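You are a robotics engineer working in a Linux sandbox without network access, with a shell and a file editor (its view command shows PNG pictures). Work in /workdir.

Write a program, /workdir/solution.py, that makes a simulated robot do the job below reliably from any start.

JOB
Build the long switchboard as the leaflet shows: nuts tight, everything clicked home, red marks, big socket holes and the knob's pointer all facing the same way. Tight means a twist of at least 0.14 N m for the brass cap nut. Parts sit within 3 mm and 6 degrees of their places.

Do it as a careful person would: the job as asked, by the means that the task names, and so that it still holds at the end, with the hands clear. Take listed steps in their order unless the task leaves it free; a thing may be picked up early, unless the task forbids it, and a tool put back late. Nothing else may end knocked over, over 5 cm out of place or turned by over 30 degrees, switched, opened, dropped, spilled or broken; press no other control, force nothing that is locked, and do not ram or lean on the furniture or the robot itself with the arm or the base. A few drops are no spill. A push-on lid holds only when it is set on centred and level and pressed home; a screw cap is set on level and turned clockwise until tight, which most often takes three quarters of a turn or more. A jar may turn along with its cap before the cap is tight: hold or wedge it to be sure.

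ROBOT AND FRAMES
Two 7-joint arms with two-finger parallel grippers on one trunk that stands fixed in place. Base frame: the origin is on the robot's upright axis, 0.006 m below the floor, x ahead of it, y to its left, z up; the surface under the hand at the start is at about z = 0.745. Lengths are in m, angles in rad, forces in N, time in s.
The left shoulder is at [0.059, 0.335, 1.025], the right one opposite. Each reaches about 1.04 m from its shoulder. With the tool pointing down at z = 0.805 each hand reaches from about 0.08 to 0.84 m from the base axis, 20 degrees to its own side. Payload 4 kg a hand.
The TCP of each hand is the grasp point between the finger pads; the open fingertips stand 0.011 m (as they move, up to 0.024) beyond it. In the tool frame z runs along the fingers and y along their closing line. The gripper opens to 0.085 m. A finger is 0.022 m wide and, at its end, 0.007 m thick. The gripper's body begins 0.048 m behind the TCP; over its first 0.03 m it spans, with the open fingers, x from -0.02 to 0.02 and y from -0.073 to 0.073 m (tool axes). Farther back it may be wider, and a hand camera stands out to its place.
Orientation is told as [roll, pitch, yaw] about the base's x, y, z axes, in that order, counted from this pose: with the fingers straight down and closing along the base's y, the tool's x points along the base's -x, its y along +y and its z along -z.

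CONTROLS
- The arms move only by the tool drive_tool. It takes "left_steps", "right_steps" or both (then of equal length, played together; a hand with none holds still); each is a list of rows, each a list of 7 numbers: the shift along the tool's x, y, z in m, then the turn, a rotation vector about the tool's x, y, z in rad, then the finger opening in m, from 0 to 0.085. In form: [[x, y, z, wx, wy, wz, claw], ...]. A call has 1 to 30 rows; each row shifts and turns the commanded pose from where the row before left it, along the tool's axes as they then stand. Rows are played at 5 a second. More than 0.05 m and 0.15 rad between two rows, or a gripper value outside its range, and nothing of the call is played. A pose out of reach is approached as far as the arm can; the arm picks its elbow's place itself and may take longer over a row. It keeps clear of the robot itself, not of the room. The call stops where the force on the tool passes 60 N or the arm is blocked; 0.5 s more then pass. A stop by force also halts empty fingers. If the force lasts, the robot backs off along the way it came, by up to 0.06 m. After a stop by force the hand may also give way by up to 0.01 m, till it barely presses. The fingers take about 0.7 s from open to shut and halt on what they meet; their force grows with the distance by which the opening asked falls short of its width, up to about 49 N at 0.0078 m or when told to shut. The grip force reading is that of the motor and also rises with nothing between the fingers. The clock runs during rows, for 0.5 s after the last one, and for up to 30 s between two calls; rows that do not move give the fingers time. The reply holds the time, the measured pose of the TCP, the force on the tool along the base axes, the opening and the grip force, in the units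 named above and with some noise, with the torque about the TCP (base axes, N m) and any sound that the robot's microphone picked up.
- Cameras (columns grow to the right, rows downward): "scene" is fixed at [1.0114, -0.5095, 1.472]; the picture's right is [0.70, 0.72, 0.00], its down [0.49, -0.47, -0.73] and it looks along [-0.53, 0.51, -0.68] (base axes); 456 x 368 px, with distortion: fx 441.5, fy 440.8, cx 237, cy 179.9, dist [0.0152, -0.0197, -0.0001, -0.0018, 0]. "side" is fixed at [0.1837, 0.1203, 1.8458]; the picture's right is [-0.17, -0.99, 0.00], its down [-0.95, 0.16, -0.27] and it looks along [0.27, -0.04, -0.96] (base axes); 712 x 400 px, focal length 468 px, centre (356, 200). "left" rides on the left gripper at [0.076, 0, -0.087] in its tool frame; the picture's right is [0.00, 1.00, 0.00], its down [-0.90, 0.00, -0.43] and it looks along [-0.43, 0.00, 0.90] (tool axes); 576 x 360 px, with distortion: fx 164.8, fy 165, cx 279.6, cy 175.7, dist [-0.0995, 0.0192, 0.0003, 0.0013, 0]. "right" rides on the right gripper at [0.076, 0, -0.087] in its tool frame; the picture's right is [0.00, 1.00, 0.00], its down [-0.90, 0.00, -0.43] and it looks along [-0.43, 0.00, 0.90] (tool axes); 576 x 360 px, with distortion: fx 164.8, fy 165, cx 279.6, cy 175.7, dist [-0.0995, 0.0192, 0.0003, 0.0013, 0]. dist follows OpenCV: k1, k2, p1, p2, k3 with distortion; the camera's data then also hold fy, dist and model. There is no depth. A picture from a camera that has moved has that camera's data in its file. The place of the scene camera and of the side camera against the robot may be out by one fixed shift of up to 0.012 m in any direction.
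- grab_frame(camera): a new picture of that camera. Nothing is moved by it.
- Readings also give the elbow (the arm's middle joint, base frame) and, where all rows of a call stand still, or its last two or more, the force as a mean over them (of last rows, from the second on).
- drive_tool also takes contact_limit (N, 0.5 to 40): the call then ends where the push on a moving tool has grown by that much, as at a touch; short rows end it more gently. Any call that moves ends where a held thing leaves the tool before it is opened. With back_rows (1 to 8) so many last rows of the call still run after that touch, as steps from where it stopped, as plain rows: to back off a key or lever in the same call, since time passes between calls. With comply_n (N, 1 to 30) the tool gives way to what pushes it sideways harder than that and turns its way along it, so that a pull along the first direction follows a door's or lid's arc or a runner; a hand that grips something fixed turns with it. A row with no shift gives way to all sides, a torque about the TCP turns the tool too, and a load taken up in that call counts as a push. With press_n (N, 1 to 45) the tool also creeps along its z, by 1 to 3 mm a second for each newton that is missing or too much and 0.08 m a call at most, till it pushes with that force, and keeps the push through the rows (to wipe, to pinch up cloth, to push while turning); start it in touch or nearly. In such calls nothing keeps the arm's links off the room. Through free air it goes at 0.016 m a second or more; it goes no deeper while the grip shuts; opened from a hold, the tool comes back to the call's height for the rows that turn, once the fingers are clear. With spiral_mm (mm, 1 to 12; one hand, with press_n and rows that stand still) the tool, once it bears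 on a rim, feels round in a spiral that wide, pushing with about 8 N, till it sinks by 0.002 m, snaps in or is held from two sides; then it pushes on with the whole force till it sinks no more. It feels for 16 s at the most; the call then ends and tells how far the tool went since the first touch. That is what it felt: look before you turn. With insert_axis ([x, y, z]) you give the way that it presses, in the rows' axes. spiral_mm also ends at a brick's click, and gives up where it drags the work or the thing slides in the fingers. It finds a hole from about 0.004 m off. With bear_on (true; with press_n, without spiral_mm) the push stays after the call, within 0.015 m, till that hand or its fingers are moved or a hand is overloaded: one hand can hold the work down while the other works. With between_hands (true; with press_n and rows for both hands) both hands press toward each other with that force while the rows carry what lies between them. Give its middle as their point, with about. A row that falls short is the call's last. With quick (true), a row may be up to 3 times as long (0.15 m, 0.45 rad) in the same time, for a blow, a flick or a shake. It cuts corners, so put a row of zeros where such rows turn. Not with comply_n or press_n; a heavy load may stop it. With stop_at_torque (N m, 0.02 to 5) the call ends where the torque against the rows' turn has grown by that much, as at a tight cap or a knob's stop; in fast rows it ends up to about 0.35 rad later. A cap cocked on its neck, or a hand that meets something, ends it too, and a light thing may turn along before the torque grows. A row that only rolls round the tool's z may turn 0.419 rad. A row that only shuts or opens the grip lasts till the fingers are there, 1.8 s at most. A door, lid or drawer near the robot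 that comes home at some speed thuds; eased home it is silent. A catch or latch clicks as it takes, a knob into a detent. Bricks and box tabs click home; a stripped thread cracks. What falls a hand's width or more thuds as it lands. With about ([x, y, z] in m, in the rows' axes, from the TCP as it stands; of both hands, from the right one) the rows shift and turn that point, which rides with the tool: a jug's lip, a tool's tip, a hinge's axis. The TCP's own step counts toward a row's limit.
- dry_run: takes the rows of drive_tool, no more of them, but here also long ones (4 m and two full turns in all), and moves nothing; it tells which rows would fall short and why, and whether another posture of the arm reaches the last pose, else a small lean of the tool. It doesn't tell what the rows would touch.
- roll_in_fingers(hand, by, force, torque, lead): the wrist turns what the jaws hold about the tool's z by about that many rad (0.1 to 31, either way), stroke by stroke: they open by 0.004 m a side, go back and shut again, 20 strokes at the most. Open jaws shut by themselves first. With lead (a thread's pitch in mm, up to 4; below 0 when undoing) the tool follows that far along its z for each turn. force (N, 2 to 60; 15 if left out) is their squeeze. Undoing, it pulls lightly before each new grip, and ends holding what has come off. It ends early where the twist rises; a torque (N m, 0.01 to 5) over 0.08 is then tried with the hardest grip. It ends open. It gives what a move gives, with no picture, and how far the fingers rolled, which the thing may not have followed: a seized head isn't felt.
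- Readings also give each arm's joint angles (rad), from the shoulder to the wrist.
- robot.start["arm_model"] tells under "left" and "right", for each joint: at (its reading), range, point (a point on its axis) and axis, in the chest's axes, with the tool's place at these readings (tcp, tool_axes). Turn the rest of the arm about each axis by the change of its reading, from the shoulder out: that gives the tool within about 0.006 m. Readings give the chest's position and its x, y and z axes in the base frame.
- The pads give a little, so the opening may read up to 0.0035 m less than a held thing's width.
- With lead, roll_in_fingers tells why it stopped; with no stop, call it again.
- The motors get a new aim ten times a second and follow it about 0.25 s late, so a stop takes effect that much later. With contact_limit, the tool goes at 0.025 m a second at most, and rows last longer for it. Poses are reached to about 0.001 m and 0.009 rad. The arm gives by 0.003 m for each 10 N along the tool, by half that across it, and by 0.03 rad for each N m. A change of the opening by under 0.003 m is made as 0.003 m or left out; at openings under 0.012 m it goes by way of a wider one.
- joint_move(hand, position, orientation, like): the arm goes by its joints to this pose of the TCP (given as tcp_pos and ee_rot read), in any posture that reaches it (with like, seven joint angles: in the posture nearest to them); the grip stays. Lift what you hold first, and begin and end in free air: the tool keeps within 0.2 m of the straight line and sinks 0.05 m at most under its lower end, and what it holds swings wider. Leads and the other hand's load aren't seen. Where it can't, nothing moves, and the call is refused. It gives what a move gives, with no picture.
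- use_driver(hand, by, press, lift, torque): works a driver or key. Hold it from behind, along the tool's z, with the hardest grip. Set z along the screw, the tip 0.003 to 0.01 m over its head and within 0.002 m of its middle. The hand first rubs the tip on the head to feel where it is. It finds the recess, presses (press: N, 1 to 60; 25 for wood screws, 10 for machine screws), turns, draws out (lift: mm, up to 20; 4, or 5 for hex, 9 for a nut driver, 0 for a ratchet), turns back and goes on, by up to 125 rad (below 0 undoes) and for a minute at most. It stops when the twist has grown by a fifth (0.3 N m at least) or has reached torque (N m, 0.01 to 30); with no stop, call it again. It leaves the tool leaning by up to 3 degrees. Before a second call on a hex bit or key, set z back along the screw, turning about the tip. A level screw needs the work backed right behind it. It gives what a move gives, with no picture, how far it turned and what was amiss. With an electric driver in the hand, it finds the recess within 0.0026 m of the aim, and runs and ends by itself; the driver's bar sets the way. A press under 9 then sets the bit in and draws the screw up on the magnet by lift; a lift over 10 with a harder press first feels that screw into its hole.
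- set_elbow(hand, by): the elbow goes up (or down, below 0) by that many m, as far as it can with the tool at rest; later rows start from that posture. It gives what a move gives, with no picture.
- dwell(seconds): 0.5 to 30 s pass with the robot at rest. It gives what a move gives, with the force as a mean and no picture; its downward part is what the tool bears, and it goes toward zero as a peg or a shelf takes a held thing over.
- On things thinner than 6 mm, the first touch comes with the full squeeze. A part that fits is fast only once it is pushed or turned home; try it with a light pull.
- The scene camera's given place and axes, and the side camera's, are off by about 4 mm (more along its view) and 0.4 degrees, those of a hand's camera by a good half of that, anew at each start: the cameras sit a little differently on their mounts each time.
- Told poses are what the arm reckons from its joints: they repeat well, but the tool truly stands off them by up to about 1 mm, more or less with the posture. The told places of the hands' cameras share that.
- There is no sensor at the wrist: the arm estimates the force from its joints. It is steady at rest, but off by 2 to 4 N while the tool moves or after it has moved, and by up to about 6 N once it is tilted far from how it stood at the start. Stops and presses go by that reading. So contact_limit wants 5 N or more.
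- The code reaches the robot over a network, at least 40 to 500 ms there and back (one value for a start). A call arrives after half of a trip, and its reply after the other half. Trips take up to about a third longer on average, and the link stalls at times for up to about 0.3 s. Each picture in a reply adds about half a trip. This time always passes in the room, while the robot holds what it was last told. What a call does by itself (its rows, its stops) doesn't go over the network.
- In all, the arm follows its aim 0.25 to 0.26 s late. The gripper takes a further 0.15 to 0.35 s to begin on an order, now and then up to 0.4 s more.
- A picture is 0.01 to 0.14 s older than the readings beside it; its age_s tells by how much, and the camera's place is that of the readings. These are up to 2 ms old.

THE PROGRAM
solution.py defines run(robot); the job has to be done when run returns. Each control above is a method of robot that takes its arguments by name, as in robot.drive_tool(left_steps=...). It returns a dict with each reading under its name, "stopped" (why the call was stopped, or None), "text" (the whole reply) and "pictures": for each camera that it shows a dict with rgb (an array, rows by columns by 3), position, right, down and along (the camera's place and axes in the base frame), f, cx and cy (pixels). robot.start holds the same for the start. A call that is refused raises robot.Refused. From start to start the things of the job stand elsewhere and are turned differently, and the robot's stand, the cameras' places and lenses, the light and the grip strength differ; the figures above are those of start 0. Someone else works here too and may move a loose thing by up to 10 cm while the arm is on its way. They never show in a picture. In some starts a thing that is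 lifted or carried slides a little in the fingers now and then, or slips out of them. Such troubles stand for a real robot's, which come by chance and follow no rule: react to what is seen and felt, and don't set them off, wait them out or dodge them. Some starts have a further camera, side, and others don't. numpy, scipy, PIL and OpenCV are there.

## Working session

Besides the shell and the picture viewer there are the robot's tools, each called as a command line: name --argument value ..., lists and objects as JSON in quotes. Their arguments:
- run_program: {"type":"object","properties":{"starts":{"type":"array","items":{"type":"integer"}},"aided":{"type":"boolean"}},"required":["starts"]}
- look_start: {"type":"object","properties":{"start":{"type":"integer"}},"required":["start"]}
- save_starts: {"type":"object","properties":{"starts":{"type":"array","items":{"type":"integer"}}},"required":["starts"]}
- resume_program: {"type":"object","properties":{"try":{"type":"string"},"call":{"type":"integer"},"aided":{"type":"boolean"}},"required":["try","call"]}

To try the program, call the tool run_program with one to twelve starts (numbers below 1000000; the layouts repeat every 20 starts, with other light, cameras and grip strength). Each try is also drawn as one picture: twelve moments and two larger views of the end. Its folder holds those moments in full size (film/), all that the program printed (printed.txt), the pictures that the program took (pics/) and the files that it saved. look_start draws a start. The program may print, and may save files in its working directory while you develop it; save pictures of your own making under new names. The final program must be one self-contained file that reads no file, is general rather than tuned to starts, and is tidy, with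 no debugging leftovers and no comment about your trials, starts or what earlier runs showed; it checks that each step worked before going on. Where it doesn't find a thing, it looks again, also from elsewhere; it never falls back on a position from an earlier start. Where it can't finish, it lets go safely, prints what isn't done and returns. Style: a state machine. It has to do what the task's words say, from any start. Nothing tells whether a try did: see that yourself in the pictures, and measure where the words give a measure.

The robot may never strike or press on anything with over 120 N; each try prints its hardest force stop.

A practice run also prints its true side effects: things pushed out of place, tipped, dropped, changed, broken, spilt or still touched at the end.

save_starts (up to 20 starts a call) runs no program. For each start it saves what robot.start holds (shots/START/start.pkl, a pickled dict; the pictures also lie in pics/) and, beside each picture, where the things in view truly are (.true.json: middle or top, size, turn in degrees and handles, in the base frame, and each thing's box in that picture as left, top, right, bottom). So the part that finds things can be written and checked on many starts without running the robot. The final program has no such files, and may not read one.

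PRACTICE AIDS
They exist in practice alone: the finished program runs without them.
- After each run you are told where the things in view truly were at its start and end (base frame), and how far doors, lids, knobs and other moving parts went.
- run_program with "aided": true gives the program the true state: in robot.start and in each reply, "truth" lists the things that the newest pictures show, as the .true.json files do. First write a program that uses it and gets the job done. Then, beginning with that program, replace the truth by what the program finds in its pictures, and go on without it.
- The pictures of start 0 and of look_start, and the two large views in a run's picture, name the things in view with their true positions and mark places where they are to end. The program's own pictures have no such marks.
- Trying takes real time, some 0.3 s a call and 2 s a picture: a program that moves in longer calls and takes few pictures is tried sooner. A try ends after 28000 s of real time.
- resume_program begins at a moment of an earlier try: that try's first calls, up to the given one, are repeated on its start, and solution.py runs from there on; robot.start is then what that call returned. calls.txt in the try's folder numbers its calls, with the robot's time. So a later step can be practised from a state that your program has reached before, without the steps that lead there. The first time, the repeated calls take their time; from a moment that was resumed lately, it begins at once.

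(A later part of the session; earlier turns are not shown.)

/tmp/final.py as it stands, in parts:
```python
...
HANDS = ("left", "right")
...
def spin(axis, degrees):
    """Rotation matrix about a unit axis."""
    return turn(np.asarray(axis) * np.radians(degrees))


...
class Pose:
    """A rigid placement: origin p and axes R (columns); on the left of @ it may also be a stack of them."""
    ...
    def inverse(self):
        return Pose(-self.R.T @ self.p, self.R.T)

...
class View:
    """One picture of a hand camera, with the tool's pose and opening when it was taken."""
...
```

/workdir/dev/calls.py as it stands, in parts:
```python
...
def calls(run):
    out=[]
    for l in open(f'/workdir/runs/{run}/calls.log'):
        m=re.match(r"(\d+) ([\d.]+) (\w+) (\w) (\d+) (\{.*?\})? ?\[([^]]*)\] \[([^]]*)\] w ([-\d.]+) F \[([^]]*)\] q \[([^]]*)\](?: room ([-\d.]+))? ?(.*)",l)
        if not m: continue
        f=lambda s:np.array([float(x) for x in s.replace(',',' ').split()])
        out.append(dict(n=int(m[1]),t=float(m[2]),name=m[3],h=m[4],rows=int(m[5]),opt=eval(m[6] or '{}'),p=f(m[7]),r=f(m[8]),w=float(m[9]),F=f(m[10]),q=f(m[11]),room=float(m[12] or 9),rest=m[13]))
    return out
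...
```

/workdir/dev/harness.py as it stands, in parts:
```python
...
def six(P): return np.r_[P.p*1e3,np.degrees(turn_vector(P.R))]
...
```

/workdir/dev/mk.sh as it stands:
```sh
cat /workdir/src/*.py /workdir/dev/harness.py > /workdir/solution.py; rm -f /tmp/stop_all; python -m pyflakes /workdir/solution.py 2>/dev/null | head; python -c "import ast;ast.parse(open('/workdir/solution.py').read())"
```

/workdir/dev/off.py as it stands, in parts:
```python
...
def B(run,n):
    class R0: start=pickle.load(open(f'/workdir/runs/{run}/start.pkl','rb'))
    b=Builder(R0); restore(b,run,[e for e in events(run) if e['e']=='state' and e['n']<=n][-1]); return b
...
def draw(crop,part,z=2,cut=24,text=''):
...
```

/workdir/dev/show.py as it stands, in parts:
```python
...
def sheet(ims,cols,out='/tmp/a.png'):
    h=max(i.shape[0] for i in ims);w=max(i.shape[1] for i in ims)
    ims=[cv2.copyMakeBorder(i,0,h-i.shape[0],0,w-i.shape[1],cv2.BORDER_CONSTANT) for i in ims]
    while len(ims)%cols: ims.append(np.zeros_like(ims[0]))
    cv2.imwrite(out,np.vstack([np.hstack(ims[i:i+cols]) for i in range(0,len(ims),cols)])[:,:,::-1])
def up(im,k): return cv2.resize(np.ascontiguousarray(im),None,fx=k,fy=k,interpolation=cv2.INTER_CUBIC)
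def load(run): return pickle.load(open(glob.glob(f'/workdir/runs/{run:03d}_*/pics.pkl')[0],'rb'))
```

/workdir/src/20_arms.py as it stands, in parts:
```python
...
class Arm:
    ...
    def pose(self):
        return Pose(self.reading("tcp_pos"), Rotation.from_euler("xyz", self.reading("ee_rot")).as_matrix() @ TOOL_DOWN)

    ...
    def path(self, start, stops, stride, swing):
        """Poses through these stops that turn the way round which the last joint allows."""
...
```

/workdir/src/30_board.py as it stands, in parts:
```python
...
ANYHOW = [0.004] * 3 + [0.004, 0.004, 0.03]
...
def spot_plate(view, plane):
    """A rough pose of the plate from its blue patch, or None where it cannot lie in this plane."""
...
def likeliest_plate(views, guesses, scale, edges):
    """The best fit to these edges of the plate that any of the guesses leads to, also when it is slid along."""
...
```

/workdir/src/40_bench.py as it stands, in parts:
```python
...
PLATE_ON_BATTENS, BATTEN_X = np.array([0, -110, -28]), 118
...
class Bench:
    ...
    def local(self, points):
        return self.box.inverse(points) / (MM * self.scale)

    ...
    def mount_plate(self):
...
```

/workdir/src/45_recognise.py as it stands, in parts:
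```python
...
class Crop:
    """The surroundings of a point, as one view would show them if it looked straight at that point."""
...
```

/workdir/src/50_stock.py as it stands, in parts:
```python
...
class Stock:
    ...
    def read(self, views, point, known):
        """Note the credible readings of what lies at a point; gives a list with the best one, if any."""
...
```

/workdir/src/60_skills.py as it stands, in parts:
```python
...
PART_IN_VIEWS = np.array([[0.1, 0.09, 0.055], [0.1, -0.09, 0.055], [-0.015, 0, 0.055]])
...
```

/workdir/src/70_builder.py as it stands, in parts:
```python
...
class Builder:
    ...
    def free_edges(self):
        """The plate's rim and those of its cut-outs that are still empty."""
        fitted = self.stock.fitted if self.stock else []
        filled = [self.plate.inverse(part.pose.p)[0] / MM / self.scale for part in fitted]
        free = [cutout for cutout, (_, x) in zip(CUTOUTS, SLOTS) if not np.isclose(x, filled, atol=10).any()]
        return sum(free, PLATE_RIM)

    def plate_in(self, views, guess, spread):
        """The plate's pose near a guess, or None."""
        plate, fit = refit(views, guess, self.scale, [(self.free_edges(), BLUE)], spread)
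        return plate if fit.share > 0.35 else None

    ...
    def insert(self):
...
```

```bash
cd /workdir && cat dev/show.py | head -40; cat dev/cfg.json; python - <<'E'
import glob,os,json,numpy as np
F=sorted(glob.glob('runs/045_start234/pics/*.json'),key=lambda f:int(os.path.basename(f).split('_')[0]))
print(json.load(open(F[50])).keys())
T=[l.split() for l in open('runs/045_start234/calls.txt') if 'grab_frame' in l]
print(len(F),len(T))
F=F[-len(T):]
o=[]
for f,t in zip(F,T):
    d=json.load(open(f)); 
    if 350<float(t[1])<1700: o.append('%s@%s:%.0fs(%d,%d)'%(os.path.basename(f)[:-5].replace('_right','r').replace('_left','l'),t[0],float(t[1]),*(np.array(d['position'][:2])*1e3)))
print(' '.join(o))
E
```

```text
import sys,pickle,cv2,numpy as np,glob
def sheet(ims,cols,out='/tmp/a.png'):
    h=max(i.shape[0] for i in ims);w=max(i.shape[1] for i in ims)
    ims=[cv2.copyMakeBorder(i,0,h-i.shape[0],0,w-i.shape[1],cv2.BORDER_CONSTANT) for i in ims]
    while len(ims)%cols: ims.append(np.zeros_like(ims[0]))
    cv2.imwrite(out,np.vstack([np.hstack(ims[i:i+cols]) for i in range(0,len(ims),cols)])[:,:,::-1])
def up(im,k): return cv2.resize(np.ascontiguousarray(im),None,fx=k,fy=k,interpolation=cv2.INTER_CUBIC)
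def load(run): return pickle.load(open(glob.glob(f'/workdir/runs/{run:03d}_*/pics.pkl')[0],'rb'))
{"drop":{},"until":"socket"}
dict_keys(['position', 'right', 'down', 'along', 'f', 'cx', 'cy', 'fy', 'dist', 'model', 'age_s'])
356 352
209l@175:445s(247,-146) 212l@178:449s(284,-323) 215l@181:453s(379,-212) 228l@193:472s(403,212) 230l@195:474s(410,102) 234l@199:481s(246,-147) 237l@202:484s(284,-323) 240l@205:488s(377,-211) 245r@209:501s(420,-65) 248r@212:505s(413,45) 252r@216:512s(320,-198) 257r@221:518s(301,-375) 261r@224:522s(408,-306) 282l@244:557s(404,212) 284l@246:559s(411,102) 287l@249:565s(480,-204) 291l@253:570s(302,-178) 294l@256:574s(375,-305) 307l@268:594s(416,204) 350r@307:814s(367,-245) 355r@312:821s(330,-421) 358r@315:826s(454,-361) 379r@335:863s(470,-171) 383r@339:867s(295,-215) 386r@342:871s(410,-305) 408r@363:911s(419,-64) 410r@365:913s(413,44) 419r@374:930s(317,-272) 422r@377:933s(483,-203) 425r@380:936s(355,-132) 445r@399:971s(420,-64) 447r@401:973s(412,44) 451r@405:980s(338,-140) 454r@408:983s(397,-310) 457r@411:986s(476,-188) 463l@417:998s(437,605) 464r@418:999s(472,48) 466l@420:1001s(301,533) 467r@421:1001s(337,-23) 470l@423:1004s(445,480) 471r@424:1005s(481,-76) 473l@426:1007s(309,409) 474r@427:1007s(346,-147) 476l@429:1010s(453,356) 477r@430:1010s(489,-200) 479l@432:1012s(318,284) 480r@433:1013s(353,-271) 482l@435:1015s(462,231) 483r@436:1015s(497,-325) 485l@438:1017s(327,159) 486r@439:1018s(362,-396) 488l@441:1020s(471,106) 489r@442:1020s(506,-450) 494r@447:1033s(421,-65) 496r@449:1035s(413,44) 499r@452:1039s(468,-165) 502r@455:1042s(298,-223) 506r@459:1047s(420,-302) 518r@470:1070s(420,-65) 520r@472:1072s(413,44) 527r@479:1085s(321,-274) 530r@482:1089s(488,-206) 533r@485:1092s(360,-135) 536r@488:1099s(420,-66) 539r@491:1104s(413,44) 542r@494:1108s(467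,-166) 545r@497:1111s(314,-258) 549r@500:1116s(450,-310) 567r@518:1148s(421,-64) 569r@520:1150s(413,45) 573r@524:1156s(422,-149) 576r@527:1159s(291,-232) 579r@530:1162s(410,-294) 581r@532:1167s(421,-64) 583r@534:1169s(413,45) 591r@541:1184s(321,-275) 594r@544:1187s(479,-194) 598r@548:1192s(348,-131) 616r@566:1226s(420,-65) 619r@569:1231s(413,44) 628r@577:1246s(308,-247) 632r@581:1251s(483,-235) 635r@584:1254s(385,-127) 654r@603:1284s(420,-64) 656r@605:1286s(411,44) 660r@609:1292s(442,-127) 664r@613:1296s(345,-277) 667r@616:1300s(489,-266) 684r@632:1331s(421,-65) 686r@634:1333s(413,44) 693r@641:1345s(299,-279) 698r@646:1351s(473,-314) 701r@649:1354s(407,-183) 703r@651:1360s(419,-65) 705r@653:1362s(412,44) 712r@659:1373s(295,-276) 716r@663:1378s(472,-271) 720r@667:1383s(378,-158) 739r@686:1418s(420,-65) 741r@688:1420s(412,44) 745r@692:1426s(338,-141) 748r@695:1430s(397,-310) 751r@698:1435s(476,-187) 758l@704:1447s(297,596) 759r@705:1448s(333,39) 761l@707:1450s(441,542) 762r@708:1450s(476,-14) 764l@710:1452s(306,471) 765r@711:1453s(341,-86) 767l@713:1455s(449,417) 768r@714:1455s(486,-137) 770l@716:1458s(313,346) 771r@717:1458s(350,-209) 773l@719:1460s(457,293) 774r@720:1460s(494,-263) 776l@722:1463s(323,221) 777r@723:1464s(359,-335) 779l@725:1466s(465,168) 780r@726:1467s(501,-387) 782l@728:1470s(330,96) 783r@729:1470s(367,-459) 789r@735:1487s(420,-66) 791r@737:1489s(413,43) 795r@741:1497s(394,-104) 799r@745:1503s(531,-223) 802r@748:1506s(539,-78) 821l@766:1540s(403,212) 823l@768:1542s(410,102) 827l@772:1550s(565,-111) 831l@776:1555s(387,-125) 835l@780:1559s(483,-232) 850r@795:1586s(348,178) 870r@814:1617s(326,-273) 873r@817:1621s(490,-196) 877r@821:1625s(360,-131) 881r@825:1633s(451,-124) 885r@829:1638s(342,-265) 888r@832:1642s(486,-266) 893l@837:1653s(438,605) 894r@838:1653s(472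,49) 896l@840:1656s(303,534) 897r@841:1657s(337,-23) 899l@843:1659s(446,480) 900r@844:1660s(480,-75) 902l@846:1663s(312,409) 903r@847:1663s(345,-147) 905l@849:1666s(454,356) 906r@850:1666s(488,-201) 908l@852:1669s(320,283) 909r@853:1670s(352,-271) 911l@855:1672s(463,230) 912r@856:1673s(495,-325) 914l@858:1675s(326,158) 915r@859:1676s(360,-397) 917l@861:1679s(470,106) 918r@862:1679s(503,-450)
```

```bash
cd /workdir && python - <<'E'
import sys; sys.path.insert(0,'dev')
from show import *
ims=[]
for n in '215l 261r 294l 358r 386r 425r 457r 506r 533r 549r 579r 598r 635r 667r 701r 720r 751r 802r 877r 888r'.split():
    im=cv2.imread('runs/045_start234/pics/%s_%s.png'%(n[:-1],'left' if n[-1]=='l' else 'right'))[...,::-1]
    im=up(im[130:260,205:355],1.7).copy(); cv2.putText(im,n,(3,14),0,.5,(255,0,0),1); ims.append(im)
sheet(ims,5)
E
```

```text
(no output)
```

View /tmp/a.png

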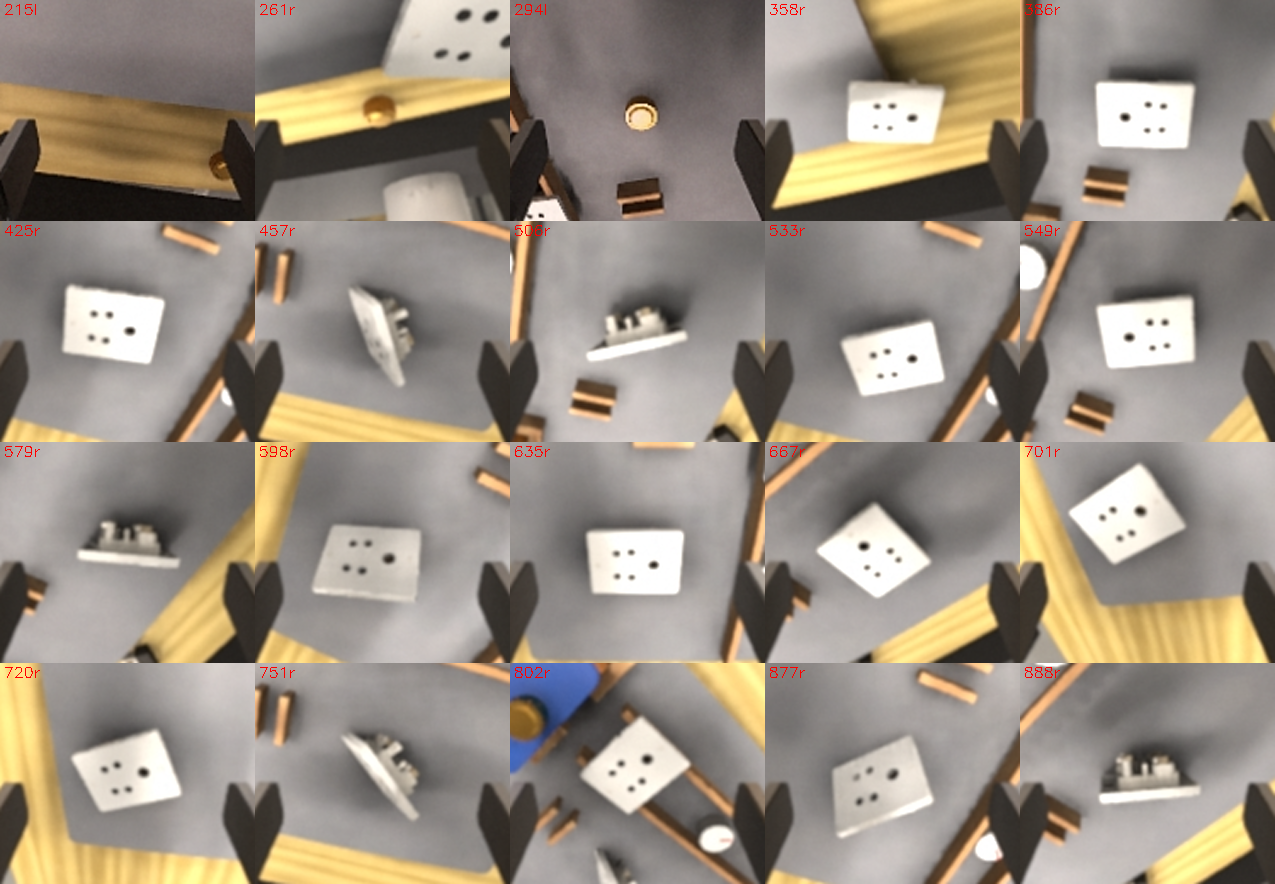

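```bash
cd /workdir && echo '{"drop":{},"until":"switch","skip":["nut"]}' > dev/cfg.json && sh dev/mk.sh; cat src/45_recognise.py
```

```text
# ---------------------------------------------------------------------------
# Recognising the loose parts
# ---------------------------------------------------------------------------

CROP_SIZE, CROP_PITCH = 144, 0.7 * MM
EDGE_WORTH = 2.0
ANY_WAY = np.diag([MM, MM, MM, 0.06, 0.06, 0.06])
NO_TILTING = ANY_WAY[[0, 1, 2, 5]]


def axes_along(z, hint):
    x = unit(np.cross(hint, z))
    return np.column_stack([x, np.cross(z, x), z])


def attitudes(ups, step):
    """Rotations that turn each of these directions of a part upward, each with many turns about the upright."""
    return np.array([[spin(Z, degrees) @ axes_along(up, Y).T for degrees in range(0, 360, step)] for up in ups])


ANY_ATTITUDES = attitudes(spread_directions(80), 20)
REST_ATTITUDES = {kind: attitudes([spin(Y, tilt) @ Z for tilt in (*tilts, -tilts[1])], 10)
                  for kind, tilts in RESTS.items()}
ROUND_ATTITUDES = np.array([spin(Z, degrees) @ spin(X, tilt) for tilt, step in
                            ((0, 360), (45, 45), (90, 20), (135, 45), (180, 360)) for degrees in range(0, 360, step)])


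class Crop:
    """The surroundings of a point, as one view would show them if it looked straight at that point."""

    def __init__(self, bench, view, point, others=()):
        self.eye = Pose(view.eye.p, axes_along(unit(point - view.eye.p), view.eye.R[:, 1]))
        self.focal = np.float32(np.linalg.norm(point - view.eye.p) / CROP_PITCH)
        across, down = np.meshgrid(*[np.arange(CROP_SIZE) - CROP_SIZE / 2] * 2)
        rays = unit(np.dstack([across, down, 0 * down + self.focal])) @ self.eye.R.T
        pixels = view.project(self.eye.p + rays)
        self.rgb = sample(view.rgb, pixels)
        free = np.uint8(~bench.hides(self.eye.p, rays, point))
        for other in others:
            cv2.fillConvexPoly(free, self.silhouette(other), 0)
        valid = free * sample(view.unmasked(3), pixels)
        light, yellow, red = view.camera.tones(self.rgb)
        window = cv2.getStructuringElement(cv2.MORPH_ELLIPSE, (21, 21))
        spot = ramp(cv2.morphologyEx(light, cv2.MORPH_BLACKHAT, window), 0.03, 0.3)
        blush = cv2.morphologyEx(cv2.GaussianBlur(red, (0, 0), 1), cv2.MORPH_TOPHAT, window)
        tint = 1.3 * blush / (cv2.dilate(blush, window) + 0.1)
        hoop = cv2.circle(np.zeros((15, 15), np.uint8), (7, 7), 7, 1)
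        hole = ramp(cv2.erode(light, hoop) - cv2.erode(light, None), 0.03, 0.35)
        paints = [(sample(layer, pixels) / 100 - 1) * valid for layer in bench.evidence(view)]
        self.paints = np.vstack(paints + [(mark - 0.3) * valid for mark in (spot, tint, hole)]).astype(np.float32)
        self.blurred = cv2.GaussianBlur(self.paints, (0, 0), 3)
        slopes = [cv2.Scharr(tone, -1, 1, 0) + 1j * cv2.Scharr(tone, -1, 0, 1)
                  for tone in (np.exp(light / 2) * 2, yellow)]
        energy = cv2.GaussianBlur(sum(np.abs(slope) ** 2 for slope in slopes), (0, 0), 2.5)
        grain = sum(slope ** 2 for slope in slopes) / (energy + 1.0) / 2 * valid
        self.grain = np.dstack([grain.real, grain.imag]).astype(np.float32)

    def silhouette(self, part):
        corners = self.eye.inverse(part.corners)
        return hull(corners[:, :2] * self.focal / corners[:, 2:] + CROP_SIZE / 2)

    def gold_beyond(self, nut):
        """Over how many square mm the golden patch runs on outside a supposed nut, as that of a yellow plug does."""
        golden = np.uint8(self.paints[BRASS * CROP_SIZE:][:CROP_SIZE] > 0.8)
        inside = cv2.fillConvexPoly(0 * golden, self.silhouette(nut), 1)
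        labels, _ = ndimage.label(cv2.morphologyEx(golden, cv2.MORPH_OPEN, round_window(7)))
        joined = np.isin(labels, labels[inside > 0]) & (labels > 0)
        return np.sum(joined & (cv2.dilate(inside, round_window(9)) == 0)) * (CROP_PITCH / MM) ** 2

    def pixels(self, p, R, points):
        placed = (R.reshape(-1, 3) @ points).reshape(len(R), 3, -1) + p[..., None]
        zoom = self.focal / placed[:, 2]
        return [np.clip(placed[:, i] * zoom + CROP_SIZE / 2, 0, CROP_SIZE - 1) for i in (0, 1)]

    def score(self, samples, p, R, sharp):
        """How many square mm speak for each pose; p and R hold groups of poses that lie close together."""
        groups = p.shape[:2]
        layers = np.repeat(samples.looks(np.float32(R[:, 0, 2])), groups[1], 0)
        p, R = np.float32(self.eye.inverse(p)).reshape(-1, 3), np.float32(self.eye.R.T @ R).reshape(-1, 3, 3)
        toward = -np.einsum("hij,hi->hj", R, unit(p))
        line = np.argmax(toward[::groups[1]] @ SIGHT_LINES.T, 1)
        across, down = self.pixels(p, R, samples.points)
        found = cv2.remap(self.paints if sharp else self.blurred, across, down + layers * CROP_SIZE, cv2.INTER_LINEAR)
        total = (found * np.minimum(toward @ samples.normals, 1)).reshape(*groups, -1) @ samples.areas[line, :, None]
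        if sharp:
            grain = cv2.remap(self.grain, *self.pixels(p, R, samples.edge_points), cv2.INTER_LINEAR)
            a, b = R[:, 0] @ samples.tangents, R[:, 1] @ samples.tangents
            along = ((b * b - a * a) * grain[..., 0] - 2 * a * b * grain[..., 1]) / np.sqrt(a * a + b * b + 1e-3)
            total += EDGE_WORTH * along.reshape(*groups, -1) @ samples.lengths[line, :, None]
        return total[..., 0]


@dataclass(eq=False)
class Part:
    """A part as it was last seen."""
    shape: Shape
    pose: Pose
    score: float = 0.0

    @property
    def kind(self):
        return self.shape.kind

    @property
    def centre(self):
        return self.pose(self.shape.centre)

    @property
    def corners(self):
        return self.pose(self.shape.corners)


def best_views(bench, views, point, count):
    """Near views that show a point with room around it, from directions as different as may be."""
    around = point + np.vstack([ring(8) * 0.025, ring(4) * 0.008])
    seen = [view.shows(view.project(around)) & ~bench.hides(view.eye.p, unit(around - view.eye.p), point)
            for view in views]
    sharpness = [unit(view.eye.inverse(point))[2] / np.linalg.norm(view.eye.p - point) for view in views]
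    worth = np.mean(seen, 1) ** 3 * sharpness
    lines = unit([view.eye.p - point for view in views])
    chosen = []
    while len(chosen) < count and worth.max() > 0.7:
        chosen.append(views[worth.argmax()])
        worth *= ramp(np.linalg.norm(lines - lines[worth.argmax()], axis=1), 0, 0.5)
    return chosen


class Matcher:
    """Finds the pose of a shape that best explains some crops and lets it rest on the bench."""

    def __init__(self, bench, crops, shape):
        self.bench, self.crops, self.shape = bench, crops, shape

    def off_rest(self, R):
        """By how many degrees these attitudes are tilted beyond the nearest natural one."""
        beyond = np.degrees(np.arccos(np.clip(R[..., 2, 2:], -1, 1))) - RESTS[self.shape.kind]
        return np.take_along_axis(beyond, np.abs(beyond).argmin(-1)[..., None], -1)[..., 0]

    def doubt(self, p, R, sharp):
        """What speaks against poses whatever the pictures show."""
        frame = np.swapaxes(R @ self.shape.coarse.edge_points, -1, -2) + p[..., None, :]
        askew = np.minimum(np.abs(self.off_rest(R)), 10) * (4 if self.shape.kind in ROUND else 2)
        return 30 * np.clip(self.bench.unrest(frame) - 2, 0, 12) + sharp * askew

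    def rate(self, p, R, sharp):
        samples = self.shape.fine if sharp else self.shape.coarse
        return np.average([crop.score(samples, p, R, sharp) for crop in self.crops], 0,
                          [crop.focal ** -1.5 for crop in self.crops])

    def climb(self, p, R, strides, sharp, freedom=ANY_WAY):
        """Improve many poses of the shape's centre at once, in strides of so many mm; the best comes first."""
        count = len(freedom)
        probes = np.vstack([np.zeros(count), np.eye(count), -np.eye(count)])
        p, each = np.broadcast_to(p, (len(R), 3)), np.arange(len(R))
        for stride in strides:
            def trial(steps):
                steps = stride * steps @ freedom
                turns = turn(steps[..., 3:].reshape(-1, 3)).reshape(len(steps), -1, 3, 3)
                moved = p[:, None] + steps[..., :3], turns @ R[:, None]
                return *moved, self.rate(*moved, sharp) - self.doubt(*moved, sharp)

            scores = trial(probes[None])[2]
            here, ahead, behind = np.split(scores, [1, 1 + count], 1)
            leap = (ahead - behind) / np.maximum(2 * (2 * here - ahead - behind), np.abs(ahead - behind) / 1.5 + 1e-6)
            moved_p, moved_R, scores = trial(np.stack([0 * leap, leap, leap / 2, probes[scores.argmax(1)]], 1))
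            best = scores.argmax(1)
            p, R, scores = moved_p[each, best], moved_R[each, best], scores[each, best]
        order = np.argsort(-scores)
        return p[order], R[order], scores[order]

    def sweep(self, point, choices, count, freedom):
        """Climb from the best turn about the upright of each of the likeliest ways to lie."""
        R = choices.reshape(-1, 1, 3, 3)
        scores = self.rate(np.broadcast_to(point, R.shape[:3]), R, False).reshape(choices.shape[:2])
        ups = np.argsort(-scores.max(1))[:count]
        return self.climb(point, choices[ups, scores[ups].argmax(1)], (3, 3, 2), False, freedom)

    def rough(self, point):
        """The likeliest poses near a point, both askew and at rest on level ground, and the best score."""
        for _ in range(2):
            p, R, scores = self.sweep(point, ANY_ATTITUDES, 20, ANY_WAY)
            point = p[0]
        rest_p, rest_R, _ = self.sweep(point, REST_ATTITUDES[self.shape.kind], 4, NO_TILTING)
        return np.vstack([p, rest_p]), np.vstack([R, rest_R]), scores[0]

    def exact(self, p, R):
        """The part that fits best, starting from rough poses and trying its look-alike sides too."""
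        if self.shape.kind in ROUND:
            p, R = p[0], ROUND_ATTITUDES
        p, R, _ = self.climb(p, R, (1.5, 1), True, NO_TILTING)
        p, R, _ = self.climb(p[:10], R[:10], (1.5, 1.5, 1), True)
        if self.shape.kind == "knob":
            sides = [spin(Y, over) @ spin(Z, degrees) for over in (0, 180) for degrees in range(0, 360, 20)]
            p, R, _ = self.climb(p[0], R[0] @ sides, (1.5, 1), True)
        p, R, scores = self.climb(np.vstack([p[:2], p[:2]]), np.vstack([R[:2], R[:2] @ spin(Z, 180)]),
                                  (1, 0.7, 0.5, 0.5, 0.3), True)
        beyond = self.off_rest(R[0])
        R = spin(unit(np.cross(R[0, :, 2], Z)), beyond * (abs(beyond) < 4)) @ R[0]
        return Part(self.shape, Pose(p[0] - R @ self.shape.centre, R), float(scores[0]))


def along_pointer(views, knob):
    """A knob's pose turned the last few degrees, so that its y runs along the red line on its top."""
    xs, ys = np.meshgrid(np.linspace(-9, 9, 73), np.linspace(3.5, 11.5, 33))
    strip, total, weights = knob.pose(np.dstack([xs, ys, 0 * xs]) * knob.shape.size), 0, 1
    for view in views:
        pixels, way = view.project(strip), view.eye.p - knob.pose.p
        if degrees_between(way, knob.pose.R[:, 2]) < 60 and view.shows(pixels).all():
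            rgb = sample(np.float32(view.rgb), pixels)
            first = view.camera.tones(rgb)[2][:, 16:-16].mean(0).argmax()
            green = rgb[:, first:first + 33, 1]
            line = np.maximum(np.minimum(green[:, :1], green[:, -1:]) - green, 0.01) ** 1.5
            slope = np.polyfit(ys[:, 0], np.average(xs[:, :33], 1, line), 1, w=line.sum(1))[0]
            total, weights = total + np.clip(slope, -0.15, 0.15) / (way @ way) ** 2, weights + 1 / (way @ way) ** 2
    return knob.pose @ Pose(R=turn(-Z * total / weights))


def pointer_turn(views, knob):
    """By how many degrees an upright knob is turned beyond its pose, or None where its red line is not seen."""
    spokes = knob.pose(ring(120)[:, None] * np.linspace(4, 11, 15)[:, None] * knob.shape.size)
    redness = np.mean([view.camera.tones(sample(view.rgb, view.project(spokes)))[2] for view in views], (0, 2))
    if redness.max() - np.median(redness) < 0.08:
        return None
    found = replace(knob, pose=knob.pose @ Pose(R=spin(Z, 3 * redness.argmax() - 90)))
    for _ in range(5):
        found.pose = along_pointer(views, found)
    return float(np.degrees(turn_vector(knob.pose.R.T @ found.pose.R)[2]))
```

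run_program --starts '[231,234]' --aided true

```text
start 231: the program ran to its end; ended at 428 s after 267 calls; force stops 0; side effects: none; picture: runs/046_start231/film.png
truly, at the start (base frame, m): long cover plate middle [0.579, 0.08, 0.767], turned -86.0 degrees; brass cap nut middle [0.764, -0.179, 0.759], turned 160.0 degrees; brass cap nut middle [0.657, -0.217, 0.759], turned -179.0 degrees; clip-in socket middle [0.701, -0.139, 0.765], turned -86.0 degrees; clip-in socket middle [0.545, -0.305, 0.763], turned 29.0 degrees; clip-in switch middle [0.662, 0.466, 0.766], turned -86.0 degrees; clip-in switch middle [0.669, 0.313, 0.766], turned -25.0 degrees; clip-in switch middle [0.666, 0.392, 0.766], turned 98.0 degrees; clip-in switch middle [0.751, 0.451, 0.75], turned 30.0 degrees; clip-in switch middle [0.496, 0.228, 0.764], turned 24.0 degrees; fuse holder middle [0.46, 0.433, 0.751], turned 53.0 degrees; pilot lamp module middle [0.538, 0.526, 0.753], turned 2.0 degrees; fan speed module middle [0.626, -0.301, 0.769], turned 39.0 degrees; fuse carrier middle [0.513, -0.049, 0.759], turned 134.0 degrees; fan speed knob middle [0.615, -0.186, 0.76], turned -175.0 degrees; switchboard kit board middle [0.627, 0.083, 0.755], turned -86.0 degrees
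truly, at the end (base frame, m): long cover plate middle [0.687, 0.086, 0.798], turned -86.0 degrees; brass cap nut middle [0.764, -0.179, 0.759], turned 160.0 degrees; brass cap nut middle [0.657, -0.217, 0.759], turned -179.0 degrees; clip-in socket middle [0.685, 0.119, 0.794], turned -86.0 degrees; clip-in socket middle [0.69, 0.031, 0.794], turned -86.0 degrees; clip-in switch middle [0.662, 0.466, 0.766], turned -86.0 degrees; clip-in switch middle [0.67, 0.313, 0.766], turned -25.0 degrees; clip-in switch middle [0.666, 0.392, 0.766], turned 98.0 degrees; clip-in switch middle [0.751, 0.451, 0.75], turned 30.0 degrees; clip-in switch middle [0.496, 0.228, 0.764], turned 24.0 degrees; fuse holder middle [0.46, 0.433, 0.751], turned 53.0 degrees; pilot lamp module middle [0.538, 0.526, 0.753], turned 2.0 degrees; fan speed module middle [0.626, -0.301, 0.769], turned 39.0 degrees; fuse carrier middle [0.513, -0.049, 0.759], turned 135.0 degrees; fan speed knob middle [0.615, -0.186, 0.76], turned -175.0 degrees; long varnished back box middle [0.687, 0.086, 0.781], turned -86.0 degrees
socket at -34 mm, SET_DOWN: it slipped out of the fingers

start 234: the program ran to its end; ended at 389 s after 229 calls; force stops 0; side effects: none; picture: runs/046_start234/film.png
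truly, at the start (base frame, m): long cover plate middle [0.357, 0.071, 0.763], turned -86.0 degrees; brass cap nut middle [0.291, -0.229, 0.744], turned -134.0 degrees; brass cap nut middle [0.428, -0.288, 0.755], turned -109.0 degrees; clip-in socket middle [0.478, -0.144, 0.76], turned -86.0 degrees; clip-in socket middle [0.34, -0.338, 0.758], turned 161.0 degrees; clip-in switch middle [0.555, 0.37, 0.748], turned 2.0 degrees; clip-in switch middle [0.471, 0.454, 0.76], turned 7.0 degrees; clip-in switch middle [0.527, 0.478, 0.748], turned 125.0 degrees; clip-in switch middle [0.533, 0.165, 0.748], turned 167.0 degrees; clip-in switch middle [0.23, 0.283, 0.746], turned -166.0 degrees; fuse holder middle [0.292, 0.505, 0.747], turned -142.0 degrees; pilot lamp module middle [0.392, 0.543, 0.748], turned -10.0 degrees; fan speed module middle [0.548, -0.342, 0.757], turned 10.0 degrees; fuse carrier middle [0.28, -0.119, 0.749], turned -120.0 degrees; fan speed knob middle [0.481, -0.231, 0.756], turned -131.0 degrees; switchboard leaflet middle [0.673, 0.204, 0.872], turned -87.0 degrees
truly, at the end (base frame, m): long cover plate middle [0.463, 0.079, 0.793], turned -86.0 degrees; brass cap nut middle [0.291, -0.229, 0.744], turned -134.0 degrees; brass cap nut middle [0.428, -0.288, 0.755], turned -109.0 degrees; clip-in socket middle [0.46, 0.112, 0.79], turned -86.0 degrees; clip-in socket middle [0.466, 0.025, 0.79], turned -86.0 degrees; clip-in switch middle [0.555, 0.37, 0.748], turned 2.0 degrees; clip-in switch middle [0.471, 0.454, 0.76], turned 7.0 degrees; clip-in switch middle [0.527, 0.478, 0.748], turned 125.0 degrees; clip-in switch middle [0.533, 0.165, 0.748], turned 167.0 degrees; clip-in switch middle [0.23, 0.283, 0.746], turned -166.0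 degrees; fuse holder middle [0.292, 0.505, 0.747], turned -142.0 degrees; pilot lamp module middle [0.392, 0.543, 0.748], turned -10.0 degrees; fan speed module middle [0.548, -0.342, 0.757], turned 9.0 degrees; fuse carrier middle [0.28, -0.119, 0.749], turned -120.0 degrees; fan speed knob middle [0.482, -0.231, 0.756], turned -131.0 degrees; long varnished back box middle [0.463, 0.079, 0.777], turned -86.0 degrees
```

```bash
cd /workdir && cp /tmp/solution_v4.py solution.py; cut -c1-200 runs/046_start234/log.txt; cat src/10_camera.py | sed -n 1,102p; cat dev/r14.py
```

```text
   touch 0.3
   touch 0.1
@3 74s CALIBRATE k0.964 missing 12 cpu 1 MB 127 
@44 113s SURVEY k0.964 missing 0 cpu 19 MB 213 
@77 142s plate at +0 mm [   1. -110.  -30.] t0 sc0 l FIT c3 w74 gap5 off0 d6 th0 lean 0/0 <[ 0.8 -0.3 -0.2] yaw-0 tilt0>
   hold <[ 0.2 -0.1  0.3] yaw-0 tilt0>
   in 0.6
@105 197s socket at -34 mm [231.   1. -20.] t180 sc1965 l set c31 w53 gap5 off-0 d4 th150 lean 30/53 -> [ -64. -119.] t97 <[ 1.2 -0.6 15.9] yaw-0 tilt0>
@138 256s socket at -34 mm !! not found
@151 283s socket at -34 mm [-78. -92. -32.] t0 sc2737 l FIT c7 w53 gap5 off6 d2 th8 lean 7/7 <[ 0.6  0.1 -0.5] yaw-0 tilt0>
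   hold <[ 0.4  0.3 -1.7] yaw-1 tilt1>
   in 14.1 s2.6
   touch 1.8
   heard snap 25
@193 347s socket at +56 mm [ 423. -154.  -32.] t0 sc1585 r FIT c3 w53 gap5 off-0 d4 th8 lean 7/8 <[ 0.6 -0.9  0.3] yaw-0 tilt0>
   hold <[ 0.2  0.7 -0.1] yaw0 tilt2>
   in 4.1
   touch 1.2
   heard snap 25
# ---------------------------------------------------------------------------
# Cameras
# ---------------------------------------------------------------------------

def told_camera_pose(picture):
    u, _, vt = np.linalg.svd(np.column_stack([picture[k] for k in ("right", "down", "along")]))
    return Pose(picture["position"], u @ vt)


def sample(image, pixels):
    """Bilinear look-up of an image at pixels of shape (a, b, 2)."""
    return cv2.remap(image, np.ascontiguousarray(pixels, np.float32), None, cv2.INTER_LINEAR,
                     borderMode=cv2.BORDER_REPLICATE)


def hull(pixels):
    return cv2.convexHull(np.rint(pixels).astype(np.int32))


class Camera:
    """A hand camera: its lens, where it is said to sit on the tool, and where it is found to sit."""

    def __init__(self, picture, tool):
        self.focal = np.array([picture["f"], picture.get("fy", picture["f"])], np.float32)
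        self.centre = np.array([picture["cx"], picture["cy"]], np.float32) - 0.5
        self.dist = [float(k) for k in picture.get("dist", np.zeros(5))]
        self.shape = picture["rgb"].shape[:2]
        self.told_mount = tool.inverse @ told_camera_pose(picture)
        self.mount = self.told_mount
        self.grey = np.full(3, 100, np.float32)

    def pixels(self, points):
        """Pixels of points that are given in the camera's own frame."""
        k1, k2, p1, p2, k3 = self.dist
        depth = np.maximum(points[..., 2], 0.01)
        x, y = np.clip(points[..., 0] / depth, -4, 4), np.clip(points[..., 1] / depth, -4, 4)
        r2 = x * x + y * y
        common = 1 + r2 * (k1 + r2 * (k2 + r2 * k3)) + 2 * p1 * y + 2 * p2 * x
        return np.stack([(x * common + p2 * r2) * self.focal[0] + self.centre[0],
                         (y * common + p1 * r2) * self.focal[1] + self.centre[1]], -1)

    def tones(self, rgb):
        """Lightness, yellowness and redness of each pixel, as logarithms against the grey kit board."""
        red, green, blue = np.moveaxis(np.log((rgb + np.float32(8)) / (self.grey + 8)), -1, 0)
        return green, (red + green) / 2 - blue - 0.04, red - green

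    def rays(self, pixels):
        """Unit rays through pixels, in the camera's own frame."""
        seen = ((np.asarray(pixels, float) - self.centre) / self.focal).reshape(-1, 1, 2)
        flat = cv2.undistortPointsIter(seen, np.eye(3), np.array(self.dist), None, None,
                                       (cv2.TERM_CRITERIA_COUNT, 20, 0))[:, 0]
        return unit(np.column_stack([flat, np.ones(len(flat))]))

    @cached_property
    def ray_grid(self):
        """The rays through every second pixel."""
        pixels = np.dstack(np.meshgrid(*(np.arange(0.5, n, 2) for n in self.shape[::-1])))
        return self.rays(pixels).reshape(*pixels.shape[:2], 3)


class View:
    """One picture of a hand camera, with the tool's pose and opening when it was taken."""

    def __init__(self, camera, picture, opening):
        self.camera = camera
        self.rgb = np.ascontiguousarray(picture["rgb"])
        self.tool = told_camera_pose(picture) @ camera.told_mount.inverse
        self.opening = opening
        self.evidence = None

    @property
    def eye(self):
        return self.tool @ self.camera.mount

    def project(self, points):
        return self.camera.pixels(self.eye.inverse(points))

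    def on_plane(self, pixels, plane):
        """Where the rays through pixels meet the x-y plane of a frame, in that frame."""
        eye = plane.inverse @ self.eye
        rays = self.camera.rays(pixels) @ eye.R.T
        return eye.p - rays * eye.p[2] / np.minimum(rays[:, 2:], -0.02)

    def unmasked(self, margin):
        """1 where the picture shows the room and not the hand itself."""
        mask = np.zeros(self.camera.shape, np.uint8)
        mask[2:-2, 2:-2] = 1
        for piece in hand_pieces(self.opening):
            piece = ((piece[:, None] + piece) / 2).reshape(-1, 3)
            corners = self.camera.pixels(self.camera.mount.inverse(piece))
            cv2.fillConvexPoly(mask, hull(corners), 0)
        return cv2.erode(mask, np.ones((2 * margin + 1,) * 2, np.uint8))

    @cached_property
    def clear(self):
        return self.unmasked(6)

    def shows(self, pixels):
        """Which of these pixels (n, 2) lie in the picture and off the hand."""
        return sample(self.clear, np.reshape(pixels, (-1, 1, 2)))[:, 0] > 0


"""r14.py run:call[:kind] ... re-read LOCATE cases with crops"""
from r5 import *
ims=[]
for a in sys.argv[1:]:
    run,n=a.split(':')[:2]; b,views,part=case(run,int(n)); t=truth_near(views[-1],part.centre); kind=S._NAMES[t['name']]
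    b.stock.forget(part); known=b.stock.loose+b.stock.fitted; c=np.array(t['centre'])
    print(a,kind,'t',t['tilt'],b.bench.local(c).round(),'from expected',((c-part.centre)*1e3).round())
    for st in (part.centre,c):
        b.stock.read(views,st,known); f=b.stock.finds.pop(); p=f.get(kind)
        print('   ',p and ('%.0f %s y%.0f t%.0f'%(p.score,*err(p,t))),{k:int(q.score) for k,q in f.items() if k!=kind})
    ims+=[draw(Crop(b.bench,v,c),p,2,16) for v in views]
cv2.imwrite('/tmp/a.png',np.vstack([np.hstack(ims[i:i+6]) for i in range(0,len(ims)-5,6)])[...,::-1])
```

```bash
cd /workdir && cat > dev/plain.py <<'E'
"""Rebuild state from the pictures of a plain (no harness) run: P(run) -> builder, dict number->View"""
from off import *
import json
def P(run,like):
    b=B(like,100)
    F=sorted(glob.glob(f'/workdir/runs/{run}/pics/*.json'),key=lambda f:int(os.path.basename(f).split('_')[0]))
    class D(dict):
        def __missing__(s,n):
            f=s.F[n]; h=HANDS.index(f.split('_')[-1][:-5])
            return View(b.rig.arms[h].camera,dict(json.load(open(f)),rgb=cv2.imread(f[:-4]+'png')[...,::-1]),0.085)
    W=D(); W.F={int(os.path.basename(f).split('_')[0]):f for f in F if f.split('_')[-1][:-5] in HANDS}; W.N=[n for n in W.F if n>0]
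    return b,W
E
cat > dev/s1.py <<'E'
from plain import *
b,W=P('045_start234','046_start234')
print(W.N[:40])
for a in b.rig.arms: print(a.name,six(a.camera.mount@a.camera.told_mount.inverse),(a.camera.mount.p-a.camera.told_mount.p)*1e3,a.camera.grey)
print(six(b.bench.box))
b.bench.mount_plate(); b.plate=b.bench.pose(0,0,3)
for pair in [(228,230),(245,248),(408,410),(445,447),(494,496),(518,520),(684,686),(821,823)]:
    vs=[W[n] for n in pair]
    planes = [b.bench.pose(*PLATE_ON_BATTENS)]+[b.bench.pose(0, -38, 2) @ Pose(R=spin(X, tilt)) for tilt in (0, 25, 35, 45, 55, 65)]
    guesses = [b.plate] + [spot_plate(view, plane) for view in vs for plane in planes]
    p=b.plate_in(vs, likeliest_plate(vs, guesses, b.scale, b.free_edges()), ANYHOW)
    print(pair,six(b.plate.inverse@p))
ims=[]
for last in (358,386,425,457,506,533,549,579,598,635,667,701,720,751,877,888):
    i=W.N.index(last); vs=[W[n] for n in W.N[i-2:i+1]]
    c=np.mean([v.tool(o) for v,o in zip(vs,PART_IN_VIEWS)],0); c[2]=0.758
    b.stock.read(vs,c,[]); f=b.stock.finds.pop(); p=f.get('socket')
    print(last,b.bench.local(c).round(),p and (b.bench.local(p.centre).round(),round(p.pose.tilt)),{k:int(q.score) for k,q in f.items()})
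    ims+=[draw(Crop(b.bench,v,c),p,1,6,str(last)) for v in vs]
sheet(ims,9)
E
python dev/s1.py
```

```text
[2, 3, 8, 11, 15, 17, 25, 29, 31, 34, 37, 52, 65, 66, 70, 71, 73, 74, 77, 78, 80, 81, 84, 85, 87, 88, 91, 92, 94, 95, 101, 104, 119, 127, 130, 138, 143, 147, 160, 209]
left [ 2.3 -2.9 -2.   0.1 -0.2  0.2] [ 2.5 -2.5 -1.8] [131. 119. 115.]
right [-1.7 -0.3  2.7  0.   0.2 -0. ] [-2.  -0.3  2.5] [185. 178. 173.]
[463.4  77.9 791.9   0.1  -0.1 -86.2]
(228, 230) [ 0.8 -0.6  0.3  0.9 -0.  -0.3]
(245, 248) [ 1.1 -0.9  0.8 -0.  -0.3 -0.3]
(408, 410) [ 0.6 -1.6  0.7  0.5 -0.1  0. ]
(445, 447) [ 0.6 -1.6  0.6  0.2 -0.2  0. ]
(494, 496) [ 0.5 -1.6  0.8  0.4 -0.1  0. ]
(518, 520) [ 0.7 -1.6  1.   0.3 -0.2  0. ]
(684, 686) [ 0.6 -1.5  0.8  0.7 -0.  -0. ]
(821, 823) [ 0.5 -1.3  0.1  1.4 -0.3 -0.1]
358 [ 423. -149.  -35.] (array([ 423., -157.,  -29.]), 165) {'switch': 730, 'lamp': 793, 'holder': 844, 'socket': 1531, 'fan': 1186, 'knob': 568}
386 [301. -97. -35.] (array([300., -97., -32.]), 0) {'switch': 707, 'lamp': 833, 'holder': 907, 'socket': 1799, 'fan': 1439}
425 [299. -96. -35.] (array([ 297., -105.,  -29.]), 159) {'switch': 830, 'lamp': 857, 'holder': 883, 'socket': 1505, 'fan': 1076}
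457 [300. -95. -35.] None {'switch': 322, 'lamp': 385, 'holder': 412}
506 [301. -94. -35.] (array([300., -88., -31.]), 166) {'switch': 418, 'lamp': 491, 'holder': 541, 'socket': 710, 'knob': 262}
533 [301. -91. -35.] (array([318., -83., -27.]), 162) {'switch': 706, 'lamp': 702, 'holder': 789, 'socket': 1460, 'fan': 1022}
549 [318. -82. -35.] (array([318., -84., -28.]), 164) {'switch': 920, 'lamp': 907, 'holder': 979, 'socket': 1772, 'fan': 1766}
579 [ 296. -119.  -35.] (array([ 305., -126.,  -26.]), 65) {'switch': 338, 'lamp': 390, 'holder': 439, 'socket': 671}
598 [ 303. -122.  -35.] (array([ 305., -125.,  -26.]), 65) {'switch': 443, 'lamp': 430, 'holder': 451, 'socket': 731}
635 [301. -93. -35.] (array([307., -95., -27.]), 162) {'switch': 874, 'lamp': 948, 'holder': 967, 'socket': 1584, 'fan': 1320}
667 [307. -95. -35.] (array([301., -90., -28.]), 164) {'switch': 838, 'lamp': 912, 'holder': 943, 'socket': 1621, 'fan': 1296}
701 [ 361. -125.  -35.] (array([ 338., -133.,  -29.]), 162) {'switch': 643, 'lamp': 681, 'holder': 728, 'socket': 1205, 'knob': 450}
720 [ 338. -132.  -35.] (array([ 337., -132.,  -27.]), 159) {'switch': 688, 'lamp': 717, 'holder': 736, 'socket': 1360}
751 [300. -95. -35.] None {'switch': 373, 'lamp': 396, 'holder': 421}
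877 [296. -89. -35.] (array([301., -93., -26.]), 65) {'switch': 348, 'lamp': 374, 'holder': 405, 'socket': 817, 'knob': 240}
888 [302. -92. -35.] None {'switch': 308, 'lamp': 364, 'holder': 429}
```

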